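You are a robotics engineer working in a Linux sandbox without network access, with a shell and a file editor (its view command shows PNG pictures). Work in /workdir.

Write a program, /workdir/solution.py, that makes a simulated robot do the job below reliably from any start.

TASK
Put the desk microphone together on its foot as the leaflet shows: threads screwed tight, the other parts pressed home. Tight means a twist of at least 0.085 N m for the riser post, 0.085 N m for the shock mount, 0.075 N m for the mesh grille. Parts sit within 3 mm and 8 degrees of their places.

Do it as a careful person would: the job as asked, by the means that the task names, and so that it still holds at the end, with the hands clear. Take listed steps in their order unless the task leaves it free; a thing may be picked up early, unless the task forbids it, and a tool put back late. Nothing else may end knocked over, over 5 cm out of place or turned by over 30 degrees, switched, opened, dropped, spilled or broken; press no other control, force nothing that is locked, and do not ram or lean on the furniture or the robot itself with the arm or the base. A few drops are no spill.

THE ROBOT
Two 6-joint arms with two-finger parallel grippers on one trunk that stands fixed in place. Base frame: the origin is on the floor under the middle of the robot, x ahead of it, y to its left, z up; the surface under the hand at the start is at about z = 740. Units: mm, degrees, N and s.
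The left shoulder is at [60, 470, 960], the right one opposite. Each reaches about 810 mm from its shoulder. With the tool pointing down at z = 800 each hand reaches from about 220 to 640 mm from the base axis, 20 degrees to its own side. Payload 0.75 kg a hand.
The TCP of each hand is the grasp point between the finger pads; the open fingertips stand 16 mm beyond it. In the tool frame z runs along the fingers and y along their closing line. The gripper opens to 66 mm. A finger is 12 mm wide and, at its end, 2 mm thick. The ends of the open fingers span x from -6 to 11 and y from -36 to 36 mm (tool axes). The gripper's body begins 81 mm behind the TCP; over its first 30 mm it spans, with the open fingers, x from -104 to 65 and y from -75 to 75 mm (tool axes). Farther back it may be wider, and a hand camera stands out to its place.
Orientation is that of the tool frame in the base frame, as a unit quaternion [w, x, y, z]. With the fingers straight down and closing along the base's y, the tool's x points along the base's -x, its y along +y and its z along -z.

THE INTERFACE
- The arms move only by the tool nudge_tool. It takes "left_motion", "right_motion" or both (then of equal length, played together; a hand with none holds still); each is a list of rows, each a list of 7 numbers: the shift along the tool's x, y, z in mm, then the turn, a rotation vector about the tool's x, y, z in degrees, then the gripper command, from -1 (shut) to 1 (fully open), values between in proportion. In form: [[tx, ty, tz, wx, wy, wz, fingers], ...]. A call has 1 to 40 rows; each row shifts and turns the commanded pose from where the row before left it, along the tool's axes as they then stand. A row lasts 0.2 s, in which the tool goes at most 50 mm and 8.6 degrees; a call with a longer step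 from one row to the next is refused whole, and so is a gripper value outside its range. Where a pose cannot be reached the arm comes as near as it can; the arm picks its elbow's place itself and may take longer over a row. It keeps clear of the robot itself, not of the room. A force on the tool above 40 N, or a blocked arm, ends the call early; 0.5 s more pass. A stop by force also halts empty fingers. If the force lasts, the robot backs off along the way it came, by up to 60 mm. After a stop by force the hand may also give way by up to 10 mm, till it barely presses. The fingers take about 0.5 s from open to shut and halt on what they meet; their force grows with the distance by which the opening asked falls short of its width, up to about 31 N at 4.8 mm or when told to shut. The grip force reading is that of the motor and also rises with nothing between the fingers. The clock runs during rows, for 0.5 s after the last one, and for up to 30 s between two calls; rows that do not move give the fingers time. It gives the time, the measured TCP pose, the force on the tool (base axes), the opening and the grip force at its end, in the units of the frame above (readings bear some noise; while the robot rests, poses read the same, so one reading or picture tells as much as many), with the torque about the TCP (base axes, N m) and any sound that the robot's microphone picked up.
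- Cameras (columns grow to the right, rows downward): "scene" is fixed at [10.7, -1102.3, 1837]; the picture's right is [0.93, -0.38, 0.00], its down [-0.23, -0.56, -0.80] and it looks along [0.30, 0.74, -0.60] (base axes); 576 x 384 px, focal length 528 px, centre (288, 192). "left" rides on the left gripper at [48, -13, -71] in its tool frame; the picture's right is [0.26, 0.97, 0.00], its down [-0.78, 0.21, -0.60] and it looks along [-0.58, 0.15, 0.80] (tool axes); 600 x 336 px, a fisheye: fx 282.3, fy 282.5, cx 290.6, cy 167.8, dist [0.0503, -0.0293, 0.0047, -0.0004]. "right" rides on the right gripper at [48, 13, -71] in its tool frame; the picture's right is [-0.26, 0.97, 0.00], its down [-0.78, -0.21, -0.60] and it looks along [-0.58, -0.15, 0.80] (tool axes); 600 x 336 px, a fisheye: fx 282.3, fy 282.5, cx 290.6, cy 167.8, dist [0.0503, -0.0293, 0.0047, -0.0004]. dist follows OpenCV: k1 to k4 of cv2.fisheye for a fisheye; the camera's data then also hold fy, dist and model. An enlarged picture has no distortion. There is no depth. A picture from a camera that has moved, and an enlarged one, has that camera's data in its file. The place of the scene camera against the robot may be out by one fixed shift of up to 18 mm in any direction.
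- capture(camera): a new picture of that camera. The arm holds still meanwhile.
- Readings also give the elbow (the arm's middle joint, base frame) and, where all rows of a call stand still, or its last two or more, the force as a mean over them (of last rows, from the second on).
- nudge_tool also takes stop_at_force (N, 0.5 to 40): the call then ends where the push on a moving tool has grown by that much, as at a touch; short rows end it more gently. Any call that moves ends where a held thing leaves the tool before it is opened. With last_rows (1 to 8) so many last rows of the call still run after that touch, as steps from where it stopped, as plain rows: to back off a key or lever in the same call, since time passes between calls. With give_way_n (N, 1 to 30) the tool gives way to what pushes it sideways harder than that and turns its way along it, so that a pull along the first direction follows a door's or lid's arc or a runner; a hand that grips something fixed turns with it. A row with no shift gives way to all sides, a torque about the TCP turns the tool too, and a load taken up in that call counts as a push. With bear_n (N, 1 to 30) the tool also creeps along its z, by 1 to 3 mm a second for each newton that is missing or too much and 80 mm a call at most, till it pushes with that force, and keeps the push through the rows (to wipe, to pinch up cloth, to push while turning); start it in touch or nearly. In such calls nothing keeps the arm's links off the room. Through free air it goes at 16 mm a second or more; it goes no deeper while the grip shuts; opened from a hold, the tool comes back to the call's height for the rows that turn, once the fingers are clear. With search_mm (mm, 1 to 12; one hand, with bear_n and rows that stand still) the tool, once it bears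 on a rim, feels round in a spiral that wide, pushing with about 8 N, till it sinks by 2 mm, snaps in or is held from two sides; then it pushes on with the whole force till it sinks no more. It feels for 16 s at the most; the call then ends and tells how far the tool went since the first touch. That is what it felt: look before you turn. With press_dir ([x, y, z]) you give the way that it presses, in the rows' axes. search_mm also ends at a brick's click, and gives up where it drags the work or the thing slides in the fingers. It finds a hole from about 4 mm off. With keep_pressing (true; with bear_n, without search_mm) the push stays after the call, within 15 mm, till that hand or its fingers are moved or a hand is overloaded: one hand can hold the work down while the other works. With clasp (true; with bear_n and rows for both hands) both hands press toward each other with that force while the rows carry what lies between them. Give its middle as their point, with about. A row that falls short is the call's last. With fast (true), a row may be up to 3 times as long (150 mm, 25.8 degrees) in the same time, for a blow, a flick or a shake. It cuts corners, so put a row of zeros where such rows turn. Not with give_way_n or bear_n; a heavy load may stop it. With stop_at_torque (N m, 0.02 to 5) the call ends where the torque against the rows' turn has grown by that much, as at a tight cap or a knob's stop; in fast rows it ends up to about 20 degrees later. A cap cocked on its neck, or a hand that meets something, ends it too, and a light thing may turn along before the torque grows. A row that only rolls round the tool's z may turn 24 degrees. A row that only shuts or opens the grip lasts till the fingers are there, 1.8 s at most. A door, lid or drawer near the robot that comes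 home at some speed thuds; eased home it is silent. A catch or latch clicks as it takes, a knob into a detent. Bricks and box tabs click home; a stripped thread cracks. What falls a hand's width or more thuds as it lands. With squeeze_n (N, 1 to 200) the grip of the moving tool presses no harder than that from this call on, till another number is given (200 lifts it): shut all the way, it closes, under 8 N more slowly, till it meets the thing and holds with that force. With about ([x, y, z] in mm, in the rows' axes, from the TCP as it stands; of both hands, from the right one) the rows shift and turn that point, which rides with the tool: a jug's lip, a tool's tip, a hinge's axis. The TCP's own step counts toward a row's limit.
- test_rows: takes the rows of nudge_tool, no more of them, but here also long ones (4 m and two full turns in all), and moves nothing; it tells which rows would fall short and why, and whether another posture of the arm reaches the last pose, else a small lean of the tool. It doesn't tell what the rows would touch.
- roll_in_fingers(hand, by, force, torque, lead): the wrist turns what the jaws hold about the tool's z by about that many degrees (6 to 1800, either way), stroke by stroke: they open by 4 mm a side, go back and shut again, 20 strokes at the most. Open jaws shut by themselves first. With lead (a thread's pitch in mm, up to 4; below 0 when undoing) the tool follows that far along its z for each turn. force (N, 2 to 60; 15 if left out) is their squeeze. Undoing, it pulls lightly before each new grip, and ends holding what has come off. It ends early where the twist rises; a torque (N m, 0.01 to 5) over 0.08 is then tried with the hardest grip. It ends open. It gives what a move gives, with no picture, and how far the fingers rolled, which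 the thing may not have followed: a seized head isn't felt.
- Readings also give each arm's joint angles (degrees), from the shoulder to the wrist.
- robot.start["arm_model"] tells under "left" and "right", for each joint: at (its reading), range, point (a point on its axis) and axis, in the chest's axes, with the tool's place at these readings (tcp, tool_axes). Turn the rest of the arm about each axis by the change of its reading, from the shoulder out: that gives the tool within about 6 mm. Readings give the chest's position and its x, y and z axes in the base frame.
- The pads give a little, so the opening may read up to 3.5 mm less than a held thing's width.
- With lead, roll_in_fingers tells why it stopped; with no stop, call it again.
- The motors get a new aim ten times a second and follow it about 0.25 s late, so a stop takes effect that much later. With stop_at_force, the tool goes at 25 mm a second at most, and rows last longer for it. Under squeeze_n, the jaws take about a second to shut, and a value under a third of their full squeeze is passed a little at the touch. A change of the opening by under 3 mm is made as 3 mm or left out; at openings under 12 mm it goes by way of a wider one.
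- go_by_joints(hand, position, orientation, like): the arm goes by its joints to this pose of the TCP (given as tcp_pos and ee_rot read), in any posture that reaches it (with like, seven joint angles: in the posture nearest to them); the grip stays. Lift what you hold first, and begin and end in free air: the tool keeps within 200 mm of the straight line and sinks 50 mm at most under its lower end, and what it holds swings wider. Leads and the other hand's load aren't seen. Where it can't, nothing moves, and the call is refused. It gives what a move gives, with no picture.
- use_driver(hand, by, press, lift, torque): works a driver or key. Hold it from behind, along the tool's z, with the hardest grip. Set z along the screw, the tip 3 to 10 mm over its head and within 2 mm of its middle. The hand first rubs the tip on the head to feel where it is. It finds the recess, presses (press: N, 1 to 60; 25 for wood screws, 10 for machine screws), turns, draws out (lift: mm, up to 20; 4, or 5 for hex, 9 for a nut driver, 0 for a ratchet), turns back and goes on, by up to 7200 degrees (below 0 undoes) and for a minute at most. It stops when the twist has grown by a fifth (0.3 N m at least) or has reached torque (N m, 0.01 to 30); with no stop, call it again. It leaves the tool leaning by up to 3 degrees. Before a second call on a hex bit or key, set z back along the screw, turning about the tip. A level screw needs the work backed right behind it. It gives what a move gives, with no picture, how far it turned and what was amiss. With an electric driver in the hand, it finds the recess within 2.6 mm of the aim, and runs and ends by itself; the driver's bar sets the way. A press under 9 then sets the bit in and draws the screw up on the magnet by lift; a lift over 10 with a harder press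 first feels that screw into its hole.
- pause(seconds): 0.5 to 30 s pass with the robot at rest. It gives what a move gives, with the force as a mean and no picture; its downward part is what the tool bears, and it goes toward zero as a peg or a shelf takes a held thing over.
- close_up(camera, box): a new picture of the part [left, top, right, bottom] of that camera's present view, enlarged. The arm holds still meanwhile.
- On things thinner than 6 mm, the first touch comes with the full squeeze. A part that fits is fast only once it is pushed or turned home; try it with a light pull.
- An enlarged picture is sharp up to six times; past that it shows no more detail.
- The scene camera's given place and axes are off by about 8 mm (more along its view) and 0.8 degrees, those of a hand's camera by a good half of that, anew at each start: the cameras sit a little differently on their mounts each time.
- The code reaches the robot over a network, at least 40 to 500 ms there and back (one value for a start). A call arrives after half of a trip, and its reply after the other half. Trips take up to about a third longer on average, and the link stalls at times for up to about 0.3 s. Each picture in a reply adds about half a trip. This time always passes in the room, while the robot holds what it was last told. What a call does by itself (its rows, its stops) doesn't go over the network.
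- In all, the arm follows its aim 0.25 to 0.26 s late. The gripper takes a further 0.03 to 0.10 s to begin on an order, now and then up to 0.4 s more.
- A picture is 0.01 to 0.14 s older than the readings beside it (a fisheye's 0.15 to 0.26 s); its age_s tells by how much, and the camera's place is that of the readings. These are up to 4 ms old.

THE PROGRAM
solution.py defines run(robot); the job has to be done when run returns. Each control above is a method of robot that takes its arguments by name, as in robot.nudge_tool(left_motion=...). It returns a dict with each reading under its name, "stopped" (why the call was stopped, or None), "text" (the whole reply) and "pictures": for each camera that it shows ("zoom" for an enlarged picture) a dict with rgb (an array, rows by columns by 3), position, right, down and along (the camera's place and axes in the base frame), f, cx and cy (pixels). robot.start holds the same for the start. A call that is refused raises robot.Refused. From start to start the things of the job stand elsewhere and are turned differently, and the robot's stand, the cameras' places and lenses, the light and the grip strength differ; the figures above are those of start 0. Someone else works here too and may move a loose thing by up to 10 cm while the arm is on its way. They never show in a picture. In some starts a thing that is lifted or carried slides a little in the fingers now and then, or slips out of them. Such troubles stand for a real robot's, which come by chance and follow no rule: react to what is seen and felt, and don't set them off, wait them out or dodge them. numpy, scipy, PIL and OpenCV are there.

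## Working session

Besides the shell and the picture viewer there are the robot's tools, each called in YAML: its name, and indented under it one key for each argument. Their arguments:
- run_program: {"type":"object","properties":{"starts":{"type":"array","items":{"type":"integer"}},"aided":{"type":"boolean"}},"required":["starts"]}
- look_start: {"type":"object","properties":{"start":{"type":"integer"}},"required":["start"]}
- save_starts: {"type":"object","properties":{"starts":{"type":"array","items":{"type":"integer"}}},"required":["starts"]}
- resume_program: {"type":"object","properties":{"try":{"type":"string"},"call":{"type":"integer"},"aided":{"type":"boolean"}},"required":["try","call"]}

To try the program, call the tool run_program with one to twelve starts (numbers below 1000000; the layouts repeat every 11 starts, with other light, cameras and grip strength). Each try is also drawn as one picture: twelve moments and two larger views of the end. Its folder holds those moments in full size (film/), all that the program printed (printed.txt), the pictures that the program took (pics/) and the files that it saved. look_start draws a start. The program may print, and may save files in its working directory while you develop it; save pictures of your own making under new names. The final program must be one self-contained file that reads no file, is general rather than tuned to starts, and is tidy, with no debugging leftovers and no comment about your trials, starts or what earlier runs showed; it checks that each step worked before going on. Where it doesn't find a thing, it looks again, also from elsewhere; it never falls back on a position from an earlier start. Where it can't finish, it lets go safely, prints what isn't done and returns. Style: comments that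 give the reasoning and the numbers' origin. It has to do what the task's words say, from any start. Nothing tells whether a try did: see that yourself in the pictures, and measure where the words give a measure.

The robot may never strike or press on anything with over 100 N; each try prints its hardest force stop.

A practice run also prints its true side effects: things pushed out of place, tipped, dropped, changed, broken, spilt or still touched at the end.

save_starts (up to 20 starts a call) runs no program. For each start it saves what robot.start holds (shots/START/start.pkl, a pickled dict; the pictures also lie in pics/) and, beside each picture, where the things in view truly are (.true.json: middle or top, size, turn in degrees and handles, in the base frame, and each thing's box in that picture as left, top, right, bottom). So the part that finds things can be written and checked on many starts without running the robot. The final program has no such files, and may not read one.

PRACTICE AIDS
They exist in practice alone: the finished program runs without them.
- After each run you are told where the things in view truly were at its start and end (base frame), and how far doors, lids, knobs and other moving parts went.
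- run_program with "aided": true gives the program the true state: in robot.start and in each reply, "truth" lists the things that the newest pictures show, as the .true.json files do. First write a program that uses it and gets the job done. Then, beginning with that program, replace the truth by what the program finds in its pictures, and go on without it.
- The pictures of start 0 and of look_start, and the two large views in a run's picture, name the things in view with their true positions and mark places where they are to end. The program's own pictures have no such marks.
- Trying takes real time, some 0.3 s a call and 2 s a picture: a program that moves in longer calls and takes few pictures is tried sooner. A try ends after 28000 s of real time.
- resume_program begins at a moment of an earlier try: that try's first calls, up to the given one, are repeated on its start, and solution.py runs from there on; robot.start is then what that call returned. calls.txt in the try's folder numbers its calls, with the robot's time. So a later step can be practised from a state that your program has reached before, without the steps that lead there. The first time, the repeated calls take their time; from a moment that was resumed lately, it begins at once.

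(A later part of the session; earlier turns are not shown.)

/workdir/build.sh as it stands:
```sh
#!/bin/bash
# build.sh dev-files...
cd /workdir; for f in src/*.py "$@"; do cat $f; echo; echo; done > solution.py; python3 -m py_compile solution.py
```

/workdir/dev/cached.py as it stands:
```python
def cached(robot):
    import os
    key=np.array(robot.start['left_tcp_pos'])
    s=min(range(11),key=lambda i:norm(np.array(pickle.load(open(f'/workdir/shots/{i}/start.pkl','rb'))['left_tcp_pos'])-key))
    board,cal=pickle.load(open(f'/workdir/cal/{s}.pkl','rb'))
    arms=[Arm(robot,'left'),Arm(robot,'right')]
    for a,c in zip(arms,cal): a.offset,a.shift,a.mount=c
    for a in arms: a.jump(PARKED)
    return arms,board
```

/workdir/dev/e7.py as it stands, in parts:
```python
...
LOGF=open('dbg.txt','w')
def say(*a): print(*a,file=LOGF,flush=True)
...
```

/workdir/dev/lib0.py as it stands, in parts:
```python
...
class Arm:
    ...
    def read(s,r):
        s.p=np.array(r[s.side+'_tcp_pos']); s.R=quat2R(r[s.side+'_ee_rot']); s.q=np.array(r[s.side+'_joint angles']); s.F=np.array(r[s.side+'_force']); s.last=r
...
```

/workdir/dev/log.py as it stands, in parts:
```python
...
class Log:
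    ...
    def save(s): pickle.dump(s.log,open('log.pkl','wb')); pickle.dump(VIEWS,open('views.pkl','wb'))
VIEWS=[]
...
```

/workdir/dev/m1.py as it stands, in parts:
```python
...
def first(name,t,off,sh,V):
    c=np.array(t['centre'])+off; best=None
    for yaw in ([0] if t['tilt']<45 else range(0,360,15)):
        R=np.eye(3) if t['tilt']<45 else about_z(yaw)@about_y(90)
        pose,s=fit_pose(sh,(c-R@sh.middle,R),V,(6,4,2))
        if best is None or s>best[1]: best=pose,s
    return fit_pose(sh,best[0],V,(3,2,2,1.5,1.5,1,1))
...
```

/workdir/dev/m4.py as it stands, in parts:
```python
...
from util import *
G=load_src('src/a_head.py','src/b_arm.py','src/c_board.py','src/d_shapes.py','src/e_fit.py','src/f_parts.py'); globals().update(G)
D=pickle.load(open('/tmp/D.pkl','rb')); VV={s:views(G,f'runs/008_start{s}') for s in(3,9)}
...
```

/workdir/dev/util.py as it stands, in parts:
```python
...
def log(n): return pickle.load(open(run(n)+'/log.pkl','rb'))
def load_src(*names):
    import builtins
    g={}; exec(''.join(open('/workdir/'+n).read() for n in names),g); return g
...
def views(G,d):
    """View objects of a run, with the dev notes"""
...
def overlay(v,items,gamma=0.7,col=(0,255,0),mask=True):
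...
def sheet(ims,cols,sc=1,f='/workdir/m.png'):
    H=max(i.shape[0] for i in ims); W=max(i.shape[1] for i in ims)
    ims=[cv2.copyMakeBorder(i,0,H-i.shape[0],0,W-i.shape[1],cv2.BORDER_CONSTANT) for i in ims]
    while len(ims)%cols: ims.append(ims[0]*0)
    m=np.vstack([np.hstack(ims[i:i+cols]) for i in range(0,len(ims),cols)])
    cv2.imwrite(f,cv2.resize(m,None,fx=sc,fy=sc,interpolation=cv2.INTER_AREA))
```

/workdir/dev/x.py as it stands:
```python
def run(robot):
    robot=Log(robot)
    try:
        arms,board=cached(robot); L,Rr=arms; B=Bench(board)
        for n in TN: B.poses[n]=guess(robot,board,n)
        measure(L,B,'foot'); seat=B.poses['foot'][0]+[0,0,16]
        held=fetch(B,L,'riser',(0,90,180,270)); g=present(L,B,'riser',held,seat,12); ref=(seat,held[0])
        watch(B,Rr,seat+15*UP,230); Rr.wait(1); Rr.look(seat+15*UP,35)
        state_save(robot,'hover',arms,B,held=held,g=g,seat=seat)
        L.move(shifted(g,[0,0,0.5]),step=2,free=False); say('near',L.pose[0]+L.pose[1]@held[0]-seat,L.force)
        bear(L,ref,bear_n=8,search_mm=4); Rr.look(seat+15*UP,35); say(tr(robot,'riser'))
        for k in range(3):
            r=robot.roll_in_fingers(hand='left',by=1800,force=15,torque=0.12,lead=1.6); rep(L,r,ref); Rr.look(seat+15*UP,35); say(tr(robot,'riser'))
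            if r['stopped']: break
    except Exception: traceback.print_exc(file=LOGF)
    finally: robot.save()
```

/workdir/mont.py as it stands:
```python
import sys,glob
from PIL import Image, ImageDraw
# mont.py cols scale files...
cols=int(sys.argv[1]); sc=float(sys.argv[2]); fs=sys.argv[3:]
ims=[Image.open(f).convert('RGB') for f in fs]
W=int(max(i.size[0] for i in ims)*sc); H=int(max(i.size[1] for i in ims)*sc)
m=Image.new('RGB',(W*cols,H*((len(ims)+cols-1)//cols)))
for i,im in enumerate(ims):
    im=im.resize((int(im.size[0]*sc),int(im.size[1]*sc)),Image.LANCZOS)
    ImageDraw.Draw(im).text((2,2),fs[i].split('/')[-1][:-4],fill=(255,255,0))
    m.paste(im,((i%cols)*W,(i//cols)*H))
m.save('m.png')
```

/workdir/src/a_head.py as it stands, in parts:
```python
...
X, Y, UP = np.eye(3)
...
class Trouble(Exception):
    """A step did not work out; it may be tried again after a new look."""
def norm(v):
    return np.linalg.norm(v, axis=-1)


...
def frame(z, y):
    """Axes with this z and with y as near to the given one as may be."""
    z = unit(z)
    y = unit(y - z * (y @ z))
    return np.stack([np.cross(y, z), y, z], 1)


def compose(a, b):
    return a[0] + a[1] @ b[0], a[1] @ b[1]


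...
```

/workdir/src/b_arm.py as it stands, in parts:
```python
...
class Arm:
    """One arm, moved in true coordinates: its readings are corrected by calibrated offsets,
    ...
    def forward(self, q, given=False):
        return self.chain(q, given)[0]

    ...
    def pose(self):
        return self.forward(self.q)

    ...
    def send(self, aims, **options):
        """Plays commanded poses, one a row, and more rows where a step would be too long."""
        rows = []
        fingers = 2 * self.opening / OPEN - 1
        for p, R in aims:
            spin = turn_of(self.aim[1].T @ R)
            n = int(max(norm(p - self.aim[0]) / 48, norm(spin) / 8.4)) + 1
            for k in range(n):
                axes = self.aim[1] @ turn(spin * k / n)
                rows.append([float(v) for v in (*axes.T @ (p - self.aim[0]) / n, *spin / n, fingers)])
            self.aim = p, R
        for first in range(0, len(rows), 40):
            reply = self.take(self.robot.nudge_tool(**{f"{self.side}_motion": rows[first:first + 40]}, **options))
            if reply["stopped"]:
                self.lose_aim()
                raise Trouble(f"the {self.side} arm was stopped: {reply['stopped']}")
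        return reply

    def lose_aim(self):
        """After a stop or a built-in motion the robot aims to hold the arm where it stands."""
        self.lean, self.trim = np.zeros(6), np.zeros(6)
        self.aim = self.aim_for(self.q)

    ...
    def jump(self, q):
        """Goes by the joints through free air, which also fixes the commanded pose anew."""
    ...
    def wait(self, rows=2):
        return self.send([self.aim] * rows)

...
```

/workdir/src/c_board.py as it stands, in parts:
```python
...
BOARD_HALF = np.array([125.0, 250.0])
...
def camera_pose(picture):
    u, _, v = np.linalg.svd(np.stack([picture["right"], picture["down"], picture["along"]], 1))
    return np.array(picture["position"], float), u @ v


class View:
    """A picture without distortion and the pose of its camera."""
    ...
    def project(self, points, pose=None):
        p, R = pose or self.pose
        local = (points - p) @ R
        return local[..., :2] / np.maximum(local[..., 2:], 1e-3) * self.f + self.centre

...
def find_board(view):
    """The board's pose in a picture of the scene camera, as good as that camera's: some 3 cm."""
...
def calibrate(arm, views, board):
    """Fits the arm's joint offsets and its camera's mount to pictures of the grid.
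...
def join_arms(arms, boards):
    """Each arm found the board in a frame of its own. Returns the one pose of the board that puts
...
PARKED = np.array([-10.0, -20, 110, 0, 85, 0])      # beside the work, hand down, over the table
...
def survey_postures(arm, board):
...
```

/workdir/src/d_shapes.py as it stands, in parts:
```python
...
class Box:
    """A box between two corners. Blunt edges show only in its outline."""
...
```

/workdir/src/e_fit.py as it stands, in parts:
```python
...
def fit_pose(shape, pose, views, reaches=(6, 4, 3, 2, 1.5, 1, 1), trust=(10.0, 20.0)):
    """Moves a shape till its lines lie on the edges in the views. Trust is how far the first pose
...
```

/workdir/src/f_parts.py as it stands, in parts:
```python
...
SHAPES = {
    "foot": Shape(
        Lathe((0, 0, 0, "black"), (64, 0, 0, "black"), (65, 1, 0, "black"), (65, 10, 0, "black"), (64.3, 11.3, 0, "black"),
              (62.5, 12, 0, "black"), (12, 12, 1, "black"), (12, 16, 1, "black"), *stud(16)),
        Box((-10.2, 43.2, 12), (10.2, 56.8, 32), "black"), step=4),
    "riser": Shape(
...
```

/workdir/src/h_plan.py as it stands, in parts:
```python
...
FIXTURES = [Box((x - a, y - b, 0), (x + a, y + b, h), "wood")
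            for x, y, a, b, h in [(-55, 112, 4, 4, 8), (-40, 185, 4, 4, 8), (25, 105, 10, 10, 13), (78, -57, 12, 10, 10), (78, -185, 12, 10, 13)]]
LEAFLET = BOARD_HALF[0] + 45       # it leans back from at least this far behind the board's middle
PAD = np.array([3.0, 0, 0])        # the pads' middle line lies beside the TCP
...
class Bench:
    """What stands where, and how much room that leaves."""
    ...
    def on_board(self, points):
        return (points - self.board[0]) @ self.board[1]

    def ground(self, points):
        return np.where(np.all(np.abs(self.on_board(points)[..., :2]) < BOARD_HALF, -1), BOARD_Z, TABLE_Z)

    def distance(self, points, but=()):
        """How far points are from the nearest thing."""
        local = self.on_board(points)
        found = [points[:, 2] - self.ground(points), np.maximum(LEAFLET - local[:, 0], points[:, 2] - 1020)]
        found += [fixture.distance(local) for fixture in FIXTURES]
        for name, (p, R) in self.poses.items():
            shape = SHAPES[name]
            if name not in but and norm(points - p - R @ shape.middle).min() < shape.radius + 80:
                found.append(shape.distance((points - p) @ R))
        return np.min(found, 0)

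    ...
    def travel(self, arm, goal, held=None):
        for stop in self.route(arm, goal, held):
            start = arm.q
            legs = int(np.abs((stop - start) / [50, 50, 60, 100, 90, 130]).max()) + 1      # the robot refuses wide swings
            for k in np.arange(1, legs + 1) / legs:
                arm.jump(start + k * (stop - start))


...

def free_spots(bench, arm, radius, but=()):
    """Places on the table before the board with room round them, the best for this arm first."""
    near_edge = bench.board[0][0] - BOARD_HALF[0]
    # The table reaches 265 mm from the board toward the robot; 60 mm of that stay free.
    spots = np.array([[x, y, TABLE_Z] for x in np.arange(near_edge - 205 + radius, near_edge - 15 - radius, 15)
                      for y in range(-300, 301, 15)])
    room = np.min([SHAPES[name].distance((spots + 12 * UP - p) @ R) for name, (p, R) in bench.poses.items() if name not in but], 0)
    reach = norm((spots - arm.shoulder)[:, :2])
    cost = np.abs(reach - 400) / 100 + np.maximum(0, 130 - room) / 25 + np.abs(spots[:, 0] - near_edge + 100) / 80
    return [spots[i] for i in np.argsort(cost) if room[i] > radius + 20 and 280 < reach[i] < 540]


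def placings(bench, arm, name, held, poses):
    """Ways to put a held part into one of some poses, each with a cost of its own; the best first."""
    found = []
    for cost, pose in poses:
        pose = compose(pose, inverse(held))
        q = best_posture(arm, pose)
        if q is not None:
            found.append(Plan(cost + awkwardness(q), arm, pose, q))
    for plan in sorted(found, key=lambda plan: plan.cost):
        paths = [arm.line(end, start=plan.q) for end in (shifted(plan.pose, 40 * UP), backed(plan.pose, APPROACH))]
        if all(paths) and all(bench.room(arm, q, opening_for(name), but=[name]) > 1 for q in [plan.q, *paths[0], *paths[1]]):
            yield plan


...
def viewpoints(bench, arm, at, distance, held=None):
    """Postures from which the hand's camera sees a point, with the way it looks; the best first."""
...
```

View /workdir/runs/011_start3/film.png

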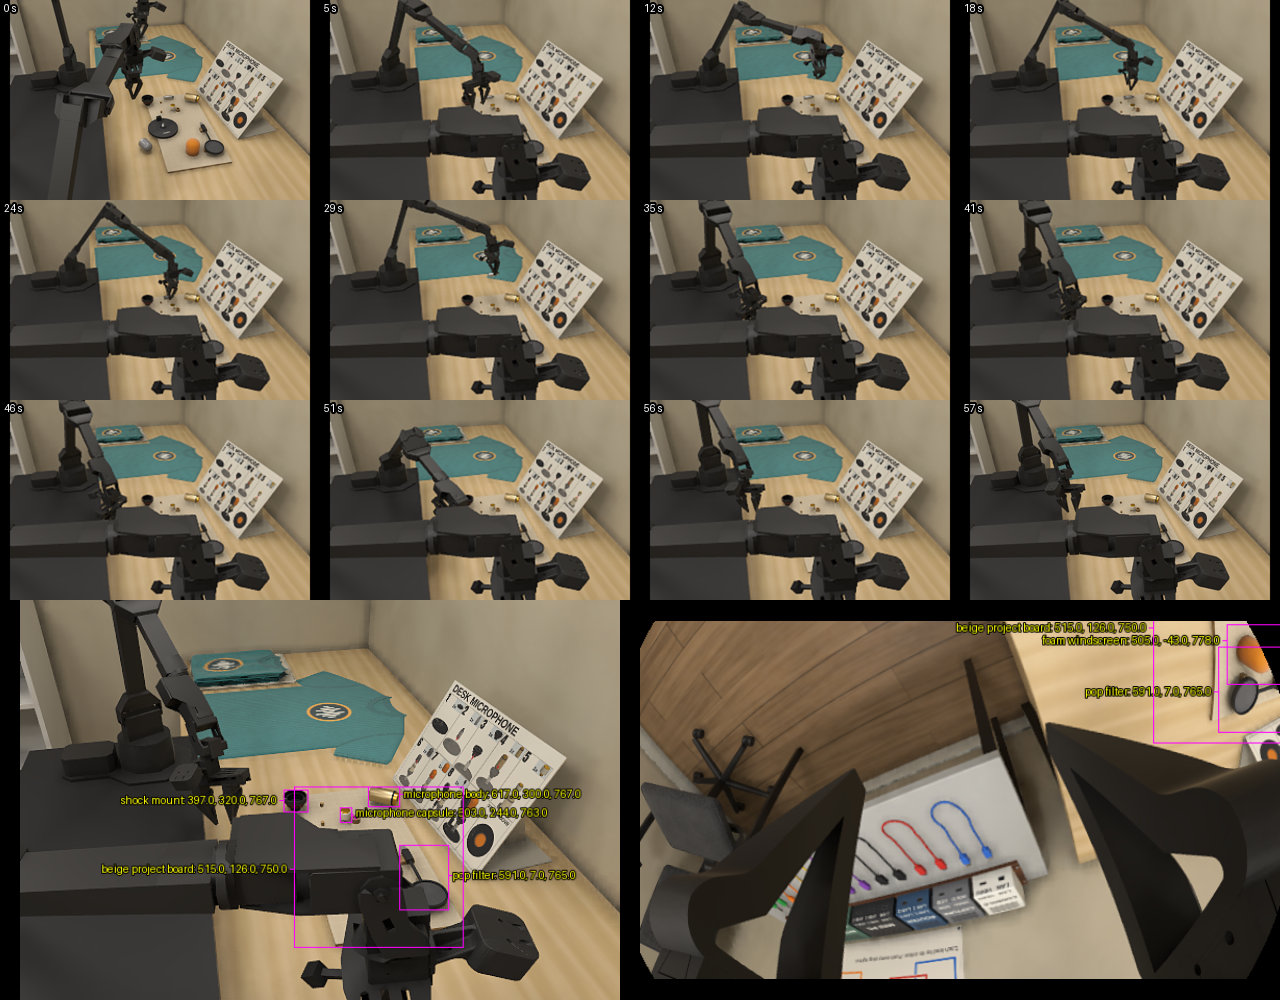

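```bash
cd /workdir; cat > /tmp/t.py <<'E'
import sys; sys.path.insert(0,'dev')
from util import *
G=load_src(*sorted(glob.glob('src/*.py'))); globals().update(G)
V=views(G,'runs/011_start3')[-2:]+[v for v in views(G,'runs/008_start3') if v.note.get('name')=='gripper'][:1]+[v for v in views(G,'runs/008_start9') if v.note.get('name')=='gripper'][:1]+views(G,'runs/008_start3')[2:5:2]
ims=[]
for v in V:
    im=overlay(v,[],0.5)
    for (x,z),c in (((160,833),(0,0,255)),((130,833),(0,255,0)),((160,740),(255,0,0))):
        P=np.array([[x,y,z] for y in range(-600,600,10)],float); P=P[((P-v.pose[0])@v.pose[1])[:,2]>10]
        for u in v.project(P):
            if abs(u).max()<3000: cv2.circle(im,(int(u[0]),int(u[1])),2,c,-1)
    ims.append(im); print(v.pose[0].round())
sheet(ims,3,0.7)
E
python3 /tmp/t.py
```

```text
[302.  89. 921.]
[220. 229. 921.]
[ 269.  -24. 1123.]
[ 268.  -25. 1124.]
[532. 108. 918.]
[546. 240. 841.]
```

View /workdir/m.png

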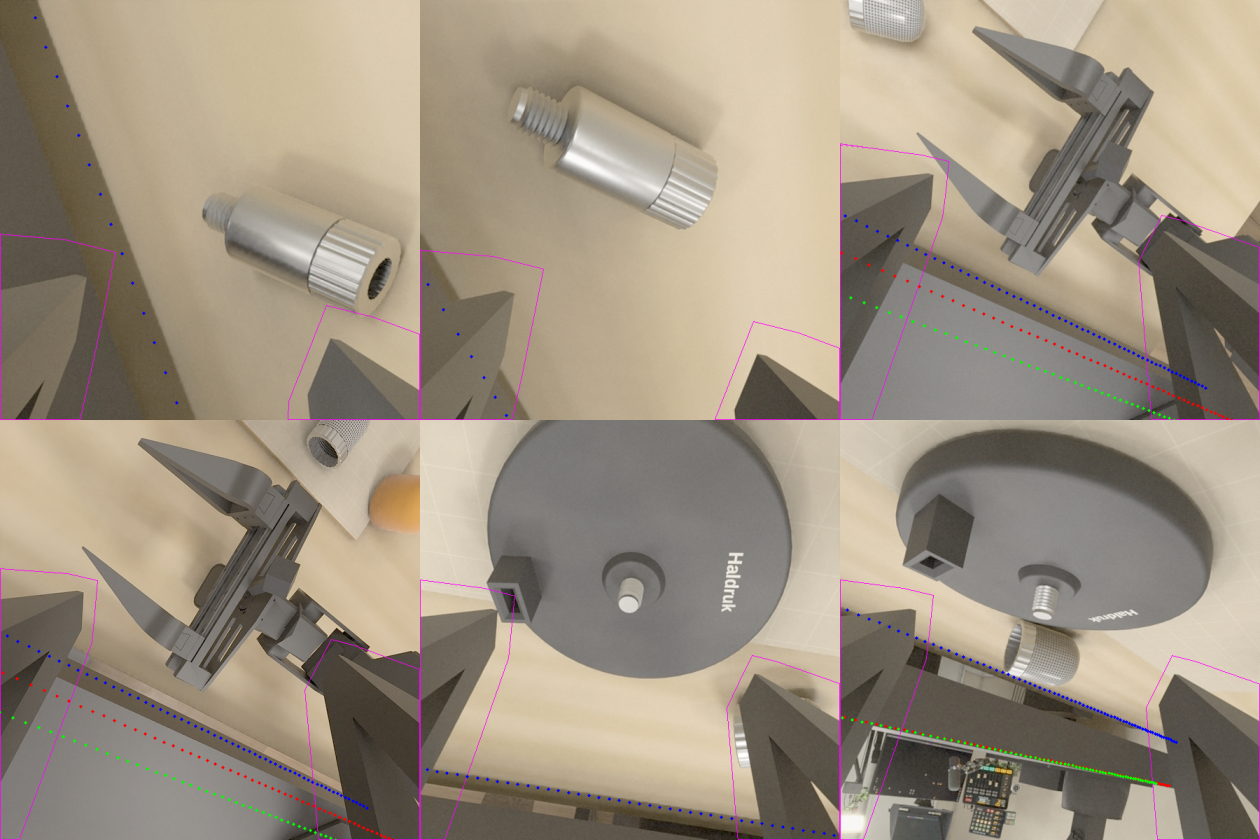

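```bash
cd /workdir; python3 - <<'E'
s=open('src/h_plan.py').read()
s=s.replace('''LEAFLET =''','''# The robot's platform ends at x = 175 and z = 835; the robot guards it by its uncorrected readings.
PLATFORM = Box((-400, -900, 0), (190, 900, 848), "black")
LEAFLET =''')
s=s.replace('''np.maximum(LEAFLET - local[:, 0], points[:, 2] - 1020)]''','''PLATFORM.distance(points),
                 np.maximum(LEAFLET - local[:, 0], points[:, 2] - 1020)]''')
a=s.index('def free_spots'); b=s.index('def placings')
s=s[:a]+'''def free_spots(bench, arm, radius, but=()):
    """Flat places on the board or the table with room round them, the best for this arm first."""
    spots = np.array([[x, y, 0.0] for x in range(260, 560, 15) for y in range(-330, 331, 15)])
    spots[:, 2] = bench.ground(spots)
    local = bench.on_board(spots)
    to_edge = np.abs(Box([*-BOARD_HALF, -999], [*BOARD_HALF, 999], "").distance(local))
    to_fixtures = np.min([fixture.distance(local) for fixture in FIXTURES], 0)
    room = np.min([SHAPES[name].distance((spots + 12 * UP - p) @ R) for name, (p, R) in bench.poses.items() if name not in but], 0)
    reach = norm((spots - arm.shoulder)[:, :2])
    cost = np.abs(reach - 420) / 100 + np.maximum(0, 130 - room) / 25 + np.maximum(0, 330 - spots[:, 0]) / 40
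    fit = (room > radius + 20) & (np.minimum(to_edge, to_fixtures) > radius) & (np.abs(reach - 410) < 130)
    return [spots[i] for i in np.argsort(cost) if fit[i]]


'''+s[b:]
open('src/h_plan.py','w').write(s)
s=open('src/b_arm.py').read()
s=s.replace('''            if reply["stopped"]:
                self.lose_aim()
                raise Trouble(f"the {self.side} arm was stopped: {reply['stopped']}")
        return reply
''','''            if reply["stopped"] or "out of reach" in reply["text"]:
                self.lose_aim()
                raise Trouble(f"the {self.side} arm was stopped: {reply['stopped'] or 'out of reach'}")
        return reply
''')
open('src/b_arm.py','w').write(s)
E
./build.sh dev/log.py dev/cached.py dev/e7.py dev/x.py
```

```text
(no output)
```

run_program:
  starts: [3]
  aided: true

```text
start 3: the program ran to its end; ended at 60 s after 46 calls; force stops 0; side effects: none; picture: runs/012_start3/film.png
truly, at the start (base frame, mm): stand foot middle [426.0, 118.0, 764.0], turned -172.0 degrees; riser post middle [512.0, 345.0, 758.0], turned -1.0 degrees; shock mount middle [397.0, 320.0, 767.0], turned 151.0 degrees; microphone body middle [619.0, 302.0, 767.0], turned 151.0 degrees; microphone capsule middle [503.0, 244.0, 763.0], turned 85.0 degrees; mesh grille middle [334.0, 19.0, 760.0], turned -156.0 degrees; foam windscreen middle [505.0, -43.0, 778.0], turned 19.0 degrees; pop filter middle [591.0, 7.0, 765.0], turned -1.0 degrees; beige project board middle [515.0, 126.0, 750.0], turned -91.0 degrees
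truly, at the end (base frame, mm): stand foot middle [426.0, 118.0, 764.0], turned -172.0 degrees; riser post middle [328.0, 238.0, 750.0], turned 29.0 degrees; shock mount middle [397.0, 320.0, 767.0], turned 151.0 degrees; microphone body middle [617.0, 300.0, 767.0], turned -126.0 degrees; microphone capsule middle [503.0, 244.0, 763.0], turned 85.0 degrees; mesh grille middle [334.0, 19.0, 760.0], turned -156.0 degrees; foam windscreen middle [505.0, -43.0, 778.0], turned 19.0 degrees; pop filter middle [591.0, 7.0, 765.0], turned -1.0 degrees; beige project board middle [515.0, 126.0, 750.0], turned -91.0 degrees
```

```bash
cd /workdir; cat runs/012*/dbg.txt; python3 mont.py 6 0.5 $(ls runs/012*/pics/*zoom.png | tail -n +6)
```

```text
measure foot 2 [420.81 119.16 747.24] [0.01 0.02 1.  ] 0.47
measure riser 2 [479.21 347.22 757.92] [ 1.   -0.01 -0.01] 0.5
lay [12.76 38.11 91.61  7.82 49.76  7.2 ] [320. 240. 740.] 0.4
settle [ 0.31 -0.1   1.95]
at [ 2.41 -0.32  0.64] [-8.9  2.8  3.7]
width 18.9 [-7.61  2.41  2.77]
inhand [29.31  0.47 10.15] [-1.   -0.01 -0.  ] -> [28.02 -0.83 10.3 ] [-1.    0.01 -0.  ] 0.43 18.9
down [-0.25  0.03  0.96] [-0.2 -1.2  6.5]
([330.0, 240.0, 750.0], 29.0, 90)
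measure riser 2 [333.74 216.21 747.93] [-0.5   0.87 -0.01] 0.18
lay [ 41.78  24.95 120.85   0.08  33.62 -18.35] [320. 240. 740.] 3.1
settle [-0.38  0.43  0.34]
at [-0.55  0.35  0.64] [ 2.2 -3.   4.3]
width 18.9 [ 1.13 -1.8   5.88]
Traceback (most recent call last):
  File "solution.py", line 1137, in run
    held=fetch(B,L,'riser',(0,90,180,270)); g=present(L,B,'riser',held,seat,12); ref=(seat,held[0])
  File "solution.py", line 1109, in fetch
    say(kind,plan.q,spots[0],round(time.time()-t0,1)); h=take(B,plan,n)
                                                         ~~~~^^^^^^^^^^
  File "solution.py", line 1091, in take
    a.move(shifted(g,[0,0,40]),step=10,free=False); return inhand(a,n,held)
    ~~~~~~^^^^^^^^^^^^^^^^^^^^^^^^^^^^^^^^^^^^^^^^
  File "solution.py", line 296, in move
    return self.follow(path, **options)
           ~~~~~~~~~~~^^^^^^^^^^^^^^^^^
  File "solution.py", line 272, in follow
    reply = self.send(aims + aims[-1:] * rest)
  File "solution.py", line 251, in send
    raise Trouble(f"the {self.side} arm was stopped: {reply['stopped'] or 'out of reach'}")
<run_path>.Trouble: the left arm was stopped: stopped in row 6 (left hand): the held thing left the tool; the commanded pose is now the measured one
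```

View /workdir/m.png

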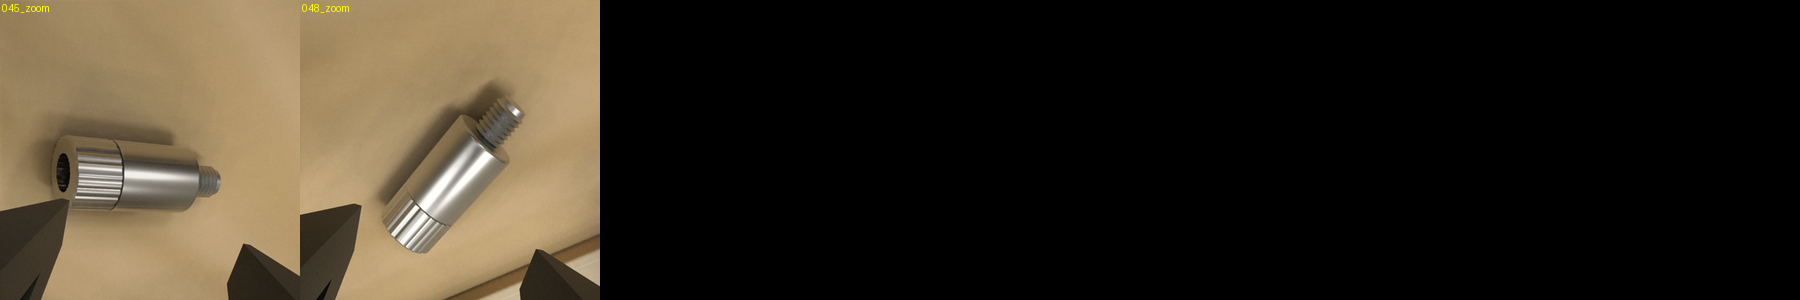

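```bash
cd /workdir; cat > /tmp/t.py <<'E'
import sys; sys.path.insert(0,'dev')
from util import *
G=load_src(*sorted(glob.glob('src/*.py'))); globals().update(G)
np.set_printoptions(suppress=True,precision=2)
V=views(G,'runs/012_start3'); sh=SHAPES['riser']
p=(np.array([333.74,216.21,747.93]),frame([-.5,.87,-.01],UP)); ims=[]
for v in V[-2:]:
    p1,s=fit_pose(sh,p,[v],(10,8,6,4,3,2,1,1),(10,20)); print(p1[0],p1[1][:,2],s)
    ims+=[overlay(v,[(sh,p)]),overlay(v,[(sh,p1)])]
sheet(ims,4,0.7)
for i,(n,kw,r) in enumerate(log(12)):
    t=[t for t in r.get('truth',[]) if 'riser' in t['name']]
    if i>28: print(i,n,r.get('time_s'),r.get('left_gripper_width'),t and (t[0]['centre'],t[0]['yaw']))
E
python3 /tmp/t.py
```

```text
[335.94 218.33 746.09] [-0.46  0.89  0.03] 0.33022960014402936
[332.99 214.28 749.37] [-0.42  0.89 -0.16] 0.2730041706545434
29 go_by_joints 34.6 18.9 ([347.0, 219.0, 867.0], 116.0)
30 go_by_joints 35.7 18.9 ([326.0, 238.0, 790.0], 22.0)
31 nudge_tool 37.5 18.9 ([326.0, 238.0, 757.0], 17.0)
32 nudge_tool 39.1 18.9 ([326.0, 238.0, 750.0], 23.0)
33 nudge_tool 40.5 35.9 ([330.0, 240.0, 750.0], 29.0)
34 nudge_tool 42.9 35.9 ([330.0, 240.0, 750.0], 29.0)
35 go_by_joints 44.9 35.9 ([330.0, 240.0, 750.0], 29.0)
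36 nudge_tool 45.7 35.9 ([330.0, 240.0, 750.0], 29.0)
37 close_up None None ([330.0, 240.0, 750.0], 29.0)
38 go_by_joints 47.6 35.9 ([330.0, 240.0, 750.0], 29.0)
39 nudge_tool 48.4 35.9 ([330.0, 240.0, 750.0], 29.0)
40 close_up None None ([330.0, 240.0, 750.0], 29.0)
41 go_by_joints 51.9 35.9 ([330.0, 240.0, 750.0], 29.0)
42 nudge_tool 53.1 35.9 ([330.0, 240.0, 750.0], 29.0)
43 nudge_tool 54.9 35.9 ([330.0, 240.0, 750.0], 29.0)
44 nudge_tool 56.8 35.9 ([330.0, 240.0, 750.0], 29.0)
45 nudge_tool 58.1 18.9 ([327.0, 238.0, 750.0], 29.0)
46 nudge_tool 60.3 0.0 ([328.0, 238.0, 750.0], 29.0)
```

View /workdir/m.png

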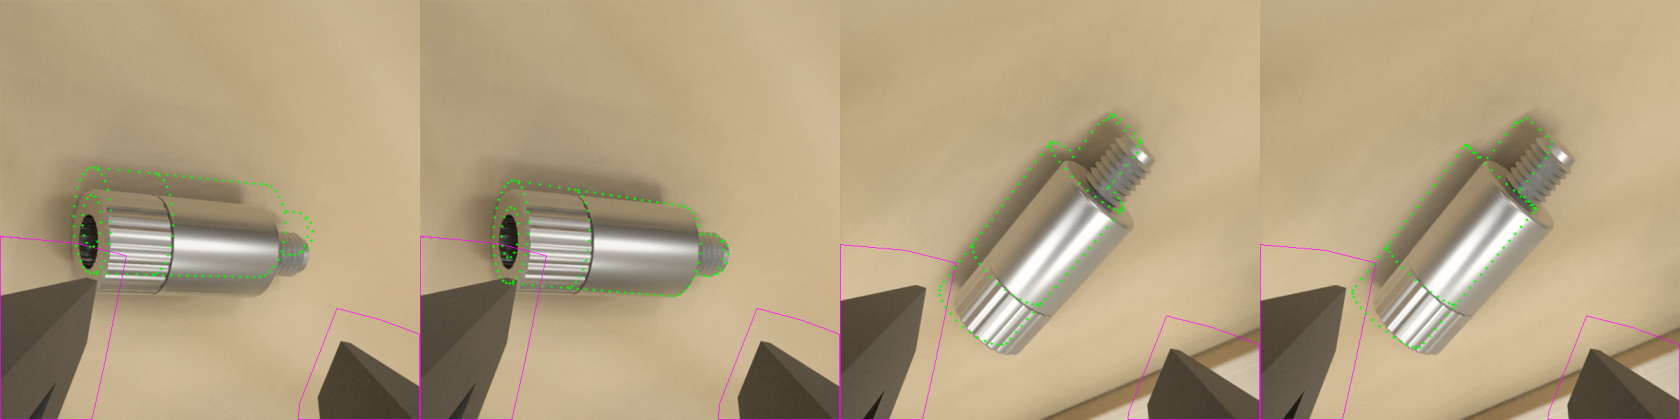

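```bash
cd /workdir; cat > dev/x.py <<'E'
def key(robot): return '_'.join('%.1f'%v for v in robot.start['pictures']['scene']['position'])
def run(robot):
    robot=Log(robot)
    try:
        arms=[Arm(robot,'left'),Arm(robot,'right')]
        pic=robot.start['pictures']['scene']; b0=find_board(View(pic,camera_pose(pic)))
        for a in arms: a.jump(PARKED)
        pic=robot.capture(camera='scene')['pictures']['scene']; board=find_board(View(pic,camera_pose(pic))); say('rough',b0 and b0[0],board and board[0],robot.truth['beige project board']['centre'])
        board=b0 or board
        boards=[]; VV=[]
        for a in arms:
            views=[]
            for q in survey_postures(a,board):
                a.jump(q); a.wait(2); views.append(a.look())
            a.jump(PARKED); b,n=calibrate(a,views,board); boards.append(b); say(a.side,len(views),n,b[0],a.offset); VV+=views
        board=join_arms(arms,boards); say('board',board[0],[a.shift for a in arms])
        pickle.dump((board,[(a.offset,a.shift,a.mount) for a in arms]),open(f'/workdir/cal/{key(robot)}.pkl','wb')); pickle.dump((board,[(a.offset,a.shift,a.mount) for a in arms]),open('cal.pkl','wb'))
        for v,n in zip(VV,VIEWS[2:]): a=v.arm; n['pose']=compose(a.forward(v.reading+a.offset),a.mount); n['cal']=(a.offset,a.shift,a.mount)
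        B=Bench(board)
        for a in arms:
            for x,y in((-200,280),(-200,70),(-60,70),(60,70),(50,280),(-70,300)):
                at=board[0]+board[1]@[x,-a.sign*y,0]
                for q,look in viewpoints(B,a,at,320):
                    if look[2]<-0.6: B.travel(a,q); a.wait(1); a.look(); break
                else: say('no view',a.side,x,y)
            B.travel(a,PARKED)
    except Exception: traceback.print_exc(file=LOGF)
    finally: robot.save()
E
./build.sh dev/log.py dev/cached.py dev/e7.py dev/x.py
```

```text
(no output)
```

run_program:
  starts: [11,12,13,14,15,16,17,18,19,20,21]
  aided: true

```text
start 11: the program ran to its end; ended at 133 s after 92 calls; force stops 0; side effects: none; picture: runs/013_start11/film.png
truly, at the start (base frame, mm): stand foot middle [525.0, 70.0, 764.0], turned -90.0 degrees; riser post middle [427.0, -121.0, 755.0], turned -179.0 degrees; shock mount middle [455.0, 341.0, 761.0], turned 71.0 degrees; microphone body middle [642.0, 237.0, 767.0], turned -129.0 degrees; microphone capsule middle [456.0, 190.0, 763.0], turned -116.0 degrees; mesh grille middle [477.0, -60.0, 768.0], turned -115.0 degrees; foam windscreen middle [473.0, -178.0, 778.0], turned 180.0 degrees; pop filter middle [643.0, -48.0, 765.0], turned 0.0 degrees; beige project board middle [565.0, 70.0, 750.0], turned -90.0 degrees
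truly, at the end (base frame, mm): stand foot middle [525.0, 70.0, 764.0], turned -90.0 degrees; riser post middle [427.0, -121.0, 755.0], turned -179.0 degrees; shock mount middle [455.0, 341.0, 761.0], turned 71.0 degrees; microphone body middle [642.0, 237.0, 767.0], turned -129.0 degrees; microphone capsule middle [456.0, 190.0, 763.0], turned -116.0 degrees; mesh grille middle [477.0, -60.0, 768.0], turned -115.0 degrees; foam windscreen middle [473.0, -178.0, 778.0], turned 180.0 degrees; pop filter middle [643.0, -48.0, 765.0], turned 0.0 degrees

start 12: the program ran to its end; ended at 114 s after 92 calls; force stops 0; side effects: none; picture: runs/013_start12/film.png
truly, at the start (base frame, mm): stand foot middle [479.0, 67.0, 764.0], turned 167.0 degrees; riser post middle [643.0, 329.0, 755.0], turned 89.0 degrees; shock mount middle [445.0, 281.0, 767.0], turned 41.0 degrees; microphone body middle [635.0, 201.0, 767.0], turned -167.0 degrees; microphone capsule middle [564.0, -105.0, 763.0], turned -13.0 degrees; mesh grille middle [367.0, -90.0, 760.0], turned 87.0 degrees; foam windscreen middle [535.0, -195.0, 775.0], turned -104.0 degrees; pop filter middle [643.0, -48.0, 765.0], turned 0.0 degrees; beige project board middle [565.0, 70.0, 750.0], turned -90.0 degrees
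truly, at the end (base frame, mm): stand foot middle [479.0, 67.0, 764.0], turned 167.0 degrees; riser post middle [643.0, 329.0, 755.0], turned 89.0 degrees; shock mount middle [445.0, 281.0, 767.0], turned 41.0 degrees; microphone body middle [635.0, 201.0, 767.0], turned -167.0 degrees; microphone capsule middle [564.0, -105.0, 763.0], turned -13.0 degrees; mesh grille middle [367.0, -90.0, 760.0], turned 87.0 degrees; foam windscreen middle [535.0, -195.0, 775.0], turned -104.0 degrees; pop filter middle [643.0, -48.0, 765.0], turned 0.0 degrees

start 13: the program ran to its end; ended at 115 s after 92 calls; force stops 0; side effects: none; picture: runs/013_start13/film.png
truly, at the start (base frame, mm): stand foot middle [459.0, 90.0, 764.0], turned -1.0 degrees; riser post middle [455.0, -24.0, 758.0], turned 121.0 degrees; shock mount middle [533.0, 266.0, 767.0], turned 129.0 degrees; microphone body middle [667.0, 90.0, 767.0], turned -180.0 degrees; microphone capsule middle [567.0, 67.0, 763.0], turned 174.0 degrees; mesh grille middle [507.0, -168.0, 768.0], turned -68.0 degrees; foam windscreen middle [423.0, -139.0, 775.0], turned -111.0 degrees; pop filter middle [643.0, -48.0, 765.0], turned 0.0 degrees; beige project board middle [565.0, 70.0, 750.0], turned -90.0 degrees
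truly, at the end (base frame, mm): stand foot middle [459.0, 90.0, 764.0], turned -1.0 degrees; riser post middle [455.0, -24.0, 758.0], turned 121.0 degrees; shock mount middle [533.0, 266.0, 767.0], turned 129.0 degrees; microphone body middle [667.0, 90.0, 767.0], turned -180.0 degrees; microphone capsule middle [567.0, 67.0, 763.0], turned 174.0 degrees; mesh grille middle [507.0, -168.0, 768.0], turned -68.0 degrees; foam windscreen middle [423.0, -139.0, 775.0], turned -111.0 degrees; pop filter middle [643.0, -48.0, 765.0], turned 0.0 degrees

start 14: the program ran to its end; ended at 120 s after 91 calls; force stops 0; side effects: none; picture: runs/013_start14/film.png
truly, at the start (base frame, mm): stand foot middle [426.0, 118.0, 764.0], turned -172.0 degrees; riser post middle [512.0, 345.0, 758.0], turned -1.0 degrees; shock mount middle [397.0, 320.0, 767.0], turned 151.0 degrees; microphone body middle [619.0, 302.0, 767.0], turned 151.0 degrees; microphone capsule middle [503.0, 244.0, 763.0], turned 85.0 degrees; mesh grille middle [334.0, 19.0, 760.0], turned -156.0 degrees; foam windscreen middle [505.0, -43.0, 778.0], turned 19.0 degrees; pop filter middle [591.0, 7.0, 765.0], turned -1.0 degrees; beige project board middle [515.0, 126.0, 750.0], turned -91.0 degrees; microphone leaflet middle [792.0, 208.0, 873.0], turned -85.0 degrees
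truly, at the end (base frame, mm): stand foot middle [426.0, 118.0, 764.0], turned -172.0 degrees; riser post middle [512.0, 345.0, 758.0], turned -1.0 degrees; shock mount middle [397.0, 320.0, 767.0], turned 151.0 degrees; microphone body middle [619.0, 302.0, 767.0], turned 151.0 degrees; microphone capsule middle [503.0, 244.0, 763.0], turned 85.0 degrees; mesh grille middle [334.0, 19.0, 760.0], turned -156.0 degrees; foam windscreen middle [505.0, -43.0, 778.0], turned 19.0 degrees; pop filter middle [591.0, 7.0, 765.0], turned -1.0 degrees

start 15: the program ran to its end; ended at 111 s after 92 calls; force stops 0; side effects: none; picture: runs/013_start15/film.png
truly, at the start (base frame, mm): stand foot middle [477.0, -87.0, 764.0], turned 75.0 degrees; riser post middle [534.0, 84.0, 758.0], turned -94.0 degrees; shock mount middle [450.0, 187.0, 767.0], turned 104.0 degrees; microphone body middle [676.0, 109.0, 767.0], turned -146.0 degrees; microphone capsule middle [547.0, 248.0, 753.0], turned -30.0 degrees; mesh grille middle [374.0, -345.0, 760.0], turned -47.0 degrees; foam windscreen middle [539.0, -245.0, 778.0], turned -79.0 degrees; pop filter middle [643.0, -148.0, 765.0], turned 0.0 degrees; beige project board middle [565.0, -30.0, 750.0], turned -90.0 degrees
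truly, at the end (base frame, mm): stand foot middle [477.0, -87.0, 764.0], turned 75.0 degrees; riser post middle [534.0, 84.0, 758.0], turned -94.0 degrees; shock mount middle [450.0, 187.0, 767.0], turned 104.0 degrees; microphone body middle [676.0, 109.0, 767.0], turned -146.0 degrees; microphone capsule middle [547.0, 248.0, 753.0], turned -30.0 degrees; mesh grille middle [374.0, -345.0, 760.0], turned -47.0 degrees; foam windscreen middle [539.0, -245.0, 778.0], turned -79.0 degrees; pop filter middle [643.0, -148.0, 765.0], turned 0.0 degrees; teal t-shirt middle [580.0, 720.0, 742.0], its own corners (two of the hem, then the upper outer ends) [[213.0, 969.0, 742.0], [213.0, 471.0, 742.0], [763.0, 358.0, 741.0], [762.0, 1082.0, 741.0]], the middle of its top edge [893.0, 720.0, 742.0], 100% lying open

start 16: the program ran to its end; ended at 100 s after 92 calls; force stops 0; side effects: none; picture: runs/013_start16/film.png
truly, at the start (base frame, mm): stand foot middle [429.0, 42.0, 763.0], turned 140.0 degrees; riser post middle [592.0, 307.0, 758.0], turned -104.0 degrees; shock mount middle [471.0, 256.0, 767.0], turned -42.0 degrees; microphone body middle [664.0, 230.0, 767.0], turned 110.0 degrees; microphone capsule middle [483.0, 177.0, 763.0], turned -126.0 degrees; mesh grille middle [549.0, -122.0, 768.0], turned 115.0 degrees; foam windscreen middle [421.0, -159.0, 775.0], turned 120.0 degrees; pop filter middle [643.0, -48.0, 765.0], turned 0.0 degrees; beige project board middle [565.0, 70.0, 750.0], turned -90.0 degrees
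truly, at the end (base frame, mm): stand foot middle [429.0, 42.0, 763.0], turned 140.0 degrees; riser post middle [592.0, 307.0, 758.0], turned -104.0 degrees; shock mount middle [471.0, 256.0, 767.0], turned -42.0 degrees; microphone body middle [664.0, 230.0, 767.0], turned 110.0 degrees; microphone capsule middle [483.0, 177.0, 763.0], turned -126.0 degrees; mesh grille middle [549.0, -122.0, 768.0], turned 115.0 degrees; foam windscreen middle [421.0, -159.0, 775.0], turned 120.0 degrees; pop filter middle [643.0, -48.0, 765.0], turned 0.0 degrees

start 17: the program ran to its end; ended at 132 s after 93 calls; force stops 0; side effects: none; picture: runs/013_start17/film.png
truly, at the start (base frame, mm): stand foot middle [442.0, 11.0, 763.0], turned -5.0 degrees; riser post middle [520.0, -171.0, 758.0], turned 107.0 degrees; shock mount middle [483.0, 160.0, 767.0], turned 145.0 degrees; microphone body middle [644.0, 7.0, 767.0], turned -147.0 degrees; microphone capsule middle [577.0, -209.0, 763.0], turned -11.0 degrees; mesh grille middle [447.0, -274.0, 768.0], turned 120.0 degrees; foam windscreen middle [541.0, -337.0, 770.0], turned -153.0 degrees; pop filter middle [650.0, -176.0, 765.0], turned -1.0 degrees; beige project board middle [574.0, -57.0, 750.0], turned -91.0 degrees; microphone leaflet middle [833.0, -188.0, 873.0], turned -87.0 degrees
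truly, at the end (base frame, mm): stand foot middle [442.0, 11.0, 763.0], turned -5.0 degrees; riser post middle [520.0, -171.0, 758.0], turned 107.0 degrees; shock mount middle [483.0, 160.0, 767.0], turned 145.0 degrees; microphone body middle [644.0, 7.0, 767.0], turned -147.0 degrees; microphone capsule middle [577.0, -209.0, 763.0], turned -11.0 degrees; mesh grille middle [447.0, -274.0, 768.0], turned 120.0 degrees; foam windscreen middle [541.0, -337.0, 770.0], turned -153.0 degrees; pop filter middle [650.0, -176.0, 765.0], turned -1.0 degrees; teal t-shirt middle [580.0, 670.0, 742.0], its own corners (two of the hem, then the upper outer ends) [[213.0, 919.0, 742.0], [213.0, 421.0, 742.0], [763.0, 308.0, 741.0], [762.0, 1032.0, 741.0]], the middle of its top edge [893.0, 670.0, 742.0], 100% lying open

start 18: the program ran to its end; ended at 107 s after 92 calls; force stops 0; side effects: none; picture: runs/013_start18/film.png
truly, at the start (base frame, mm): stand foot middle [455.0, 66.0, 764.0], turned 87.0 degrees; riser post middle [348.0, 164.0, 750.0], turned -24.0 degrees; shock mount middle [448.0, 290.0, 767.0], turned -63.0 degrees; microphone body middle [675.0, 132.0, 767.0], turned -91.0 degrees; microphone capsule middle [576.0, 279.0, 763.0], turned -39.0 degrees; mesh grille middle [446.0, -146.0, 768.0], turned 31.0 degrees; foam windscreen middle [551.0, -77.0, 778.0], turned -153.0 degrees; pop filter middle [643.0, -48.0, 765.0], turned 0.0 degrees; beige project board middle [565.0, 70.0, 750.0], turned -90.0 degrees
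truly, at the end (base frame, mm): stand foot middle [455.0, 66.0, 764.0], turned 87.0 degrees; riser post middle [348.0, 164.0, 750.0], turned -24.0 degrees; shock mount middle [448.0, 290.0, 767.0], turned -63.0 degrees; microphone body middle [675.0, 132.0, 767.0], turned -91.0 degrees; microphone capsule middle [576.0, 279.0, 763.0], turned -39.0 degrees; mesh grille middle [446.0, -146.0, 768.0], turned 31.0 degrees; foam windscreen middle [551.0, -77.0, 778.0], turned -153.0 degrees; pop filter middle [643.0, -48.0, 765.0], turned 0.0 degrees

start 19: the program ran to its end; ended at 111 s after 91 calls; force stops 0; side effects: none; picture: runs/013_start19/film.png
truly, at the start (base frame, mm): stand foot middle [389.0, 137.0, 764.0], turned 81.0 degrees; riser post middle [305.0, 332.0, 750.0], turned -175.0 degrees; shock mount middle [526.0, 196.0, 767.0], turned -69.0 degrees; microphone body middle [535.0, 294.0, 767.0], turned -107.0 degrees; microphone capsule middle [394.0, 24.0, 763.0], turned 95.0 degrees; mesh grille middle [453.0, 0.0, 774.0], turned -90.0 degrees; foam windscreen middle [401.0, -147.0, 775.0], turned -141.0 degrees; pop filter middle [593.0, 2.0, 765.0], turned 0.0 degrees; beige project board middle [515.0, 120.0, 750.0], turned -90.0 degrees
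truly, at the end (base frame, mm): stand foot middle [389.0, 137.0, 764.0], turned 81.0 degrees; riser post middle [305.0, 332.0, 750.0], turned -175.0 degrees; shock mount middle [526.0, 196.0, 767.0], turned -69.0 degrees; microphone body middle [535.0, 294.0, 767.0], turned -107.0 degrees; microphone capsule middle [394.0, 24.0, 763.0], turned 95.0 degrees; mesh grille middle [453.0, 0.0, 774.0], turned -90.0 degrees; foam windscreen middle [401.0, -147.0, 775.0], turned -141.0 degrees; pop filter middle [593.0, 2.0, 765.0], turned 0.0 degrees

start 20: the program ran to its end; ended at 109 s after 92 calls; force stops 0; side effects: none; picture: runs/013_start20/film.png
truly, at the start (base frame, mm): stand foot middle [493.0, -50.0, 764.0], turned 180.0 degrees; riser post middle [481.0, 56.0, 758.0], turned -172.0 degrees; shock mount middle [564.0, 189.0, 767.0], turned -93.0 degrees; microphone body middle [680.0, 183.0, 767.0], turned 101.0 degrees; microphone capsule middle [482.0, 233.0, 755.0], turned -156.0 degrees; mesh grille middle [490.0, -182.0, 768.0], turned 83.0 degrees; foam windscreen middle [491.0, -292.0, 776.0], turned 162.0 degrees; pop filter middle [643.0, -148.0, 765.0], turned 0.0 degrees; beige project board middle [565.0, -30.0, 750.0], turned -90.0 degrees
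truly, at the end (base frame, mm): stand foot middle [493.0, -50.0, 764.0], turned 180.0 degrees; riser post middle [481.0, 56.0, 758.0], turned -172.0 degrees; shock mount middle [564.0, 189.0, 767.0], turned -93.0 degrees; microphone body middle [680.0, 183.0, 767.0], turned 101.0 degrees; microphone capsule middle [482.0, 233.0, 755.0], turned -156.0 degrees; mesh grille middle [490.0, -182.0, 768.0], turned 83.0 degrees; foam windscreen middle [491.0, -292.0, 776.0], turned 162.0 degrees; pop filter middle [643.0, -148.0, 765.0], turned 0.0 degrees; teal t-shirt middle [580.0, 720.0, 742.0], its own corners (two of the hem, then the upper outer ends) [[213.0, 969.0, 742.0], [213.0, 471.0, 742.0], [763.0, 358.0, 741.0], [762.0, 1082.0, 741.0]], the middle of its top edge [893.0, 720.0, 742.0], 100% lying open

start 21: the program ran to its end; ended at 128 s after 92 calls; force stops 0; side effects: none; picture: runs/013_start21/film.png
truly, at the start (base frame, mm): stand foot middle [529.0, -27.0, 764.0], turned -91.0 degrees; riser post middle [489.0, 131.0, 758.0], turned 111.0 degrees; shock mount middle [510.0, 216.0, 767.0], turned -111.0 degrees; microphone body middle [592.0, 183.0, 767.0], turned -78.0 degrees; microphone capsule middle [426.0, -140.0, 753.0], turned 90.0 degrees; mesh grille middle [522.0, -170.0, 768.0], turned -92.0 degrees; foam windscreen middle [487.0, -254.0, 778.0], turned -111.0 degrees; pop filter middle [645.0, -147.0, 765.0], turned -1.0 degrees; beige project board middle [569.0, -28.0, 750.0], turned -91.0 degrees
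truly, at the end (base frame, mm): stand foot middle [529.0, -27.0, 764.0], turned -91.0 degrees; riser post middle [489.0, 131.0, 758.0], turned 111.0 degrees; shock mount middle [510.0, 216.0, 767.0], turned -111.0 degrees; microphone body middle [592.0, 183.0, 767.0], turned -78.0 degrees; microphone capsule middle [426.0, -140.0, 753.0], turned 90.0 degrees; mesh grille middle [522.0, -170.0, 768.0], turned -92.0 degrees; foam windscreen middle [487.0, -254.0, 778.0], turned -111.0 degrees; pop filter middle [645.0, -147.0, 765.0], turned -1.0 degrees; teal t-shirt middle [580.0, 720.0, 742.0], its own corners (two of the hem, then the upper outer ends) [[213.0, 969.0, 742.0], [213.0, 471.0, 742.0], [763.0, 358.0, 741.0], [762.0, 1082.0, 741.0]], the middle of its top edge [893.0, 720.0, 742.0], 100% lying open
```

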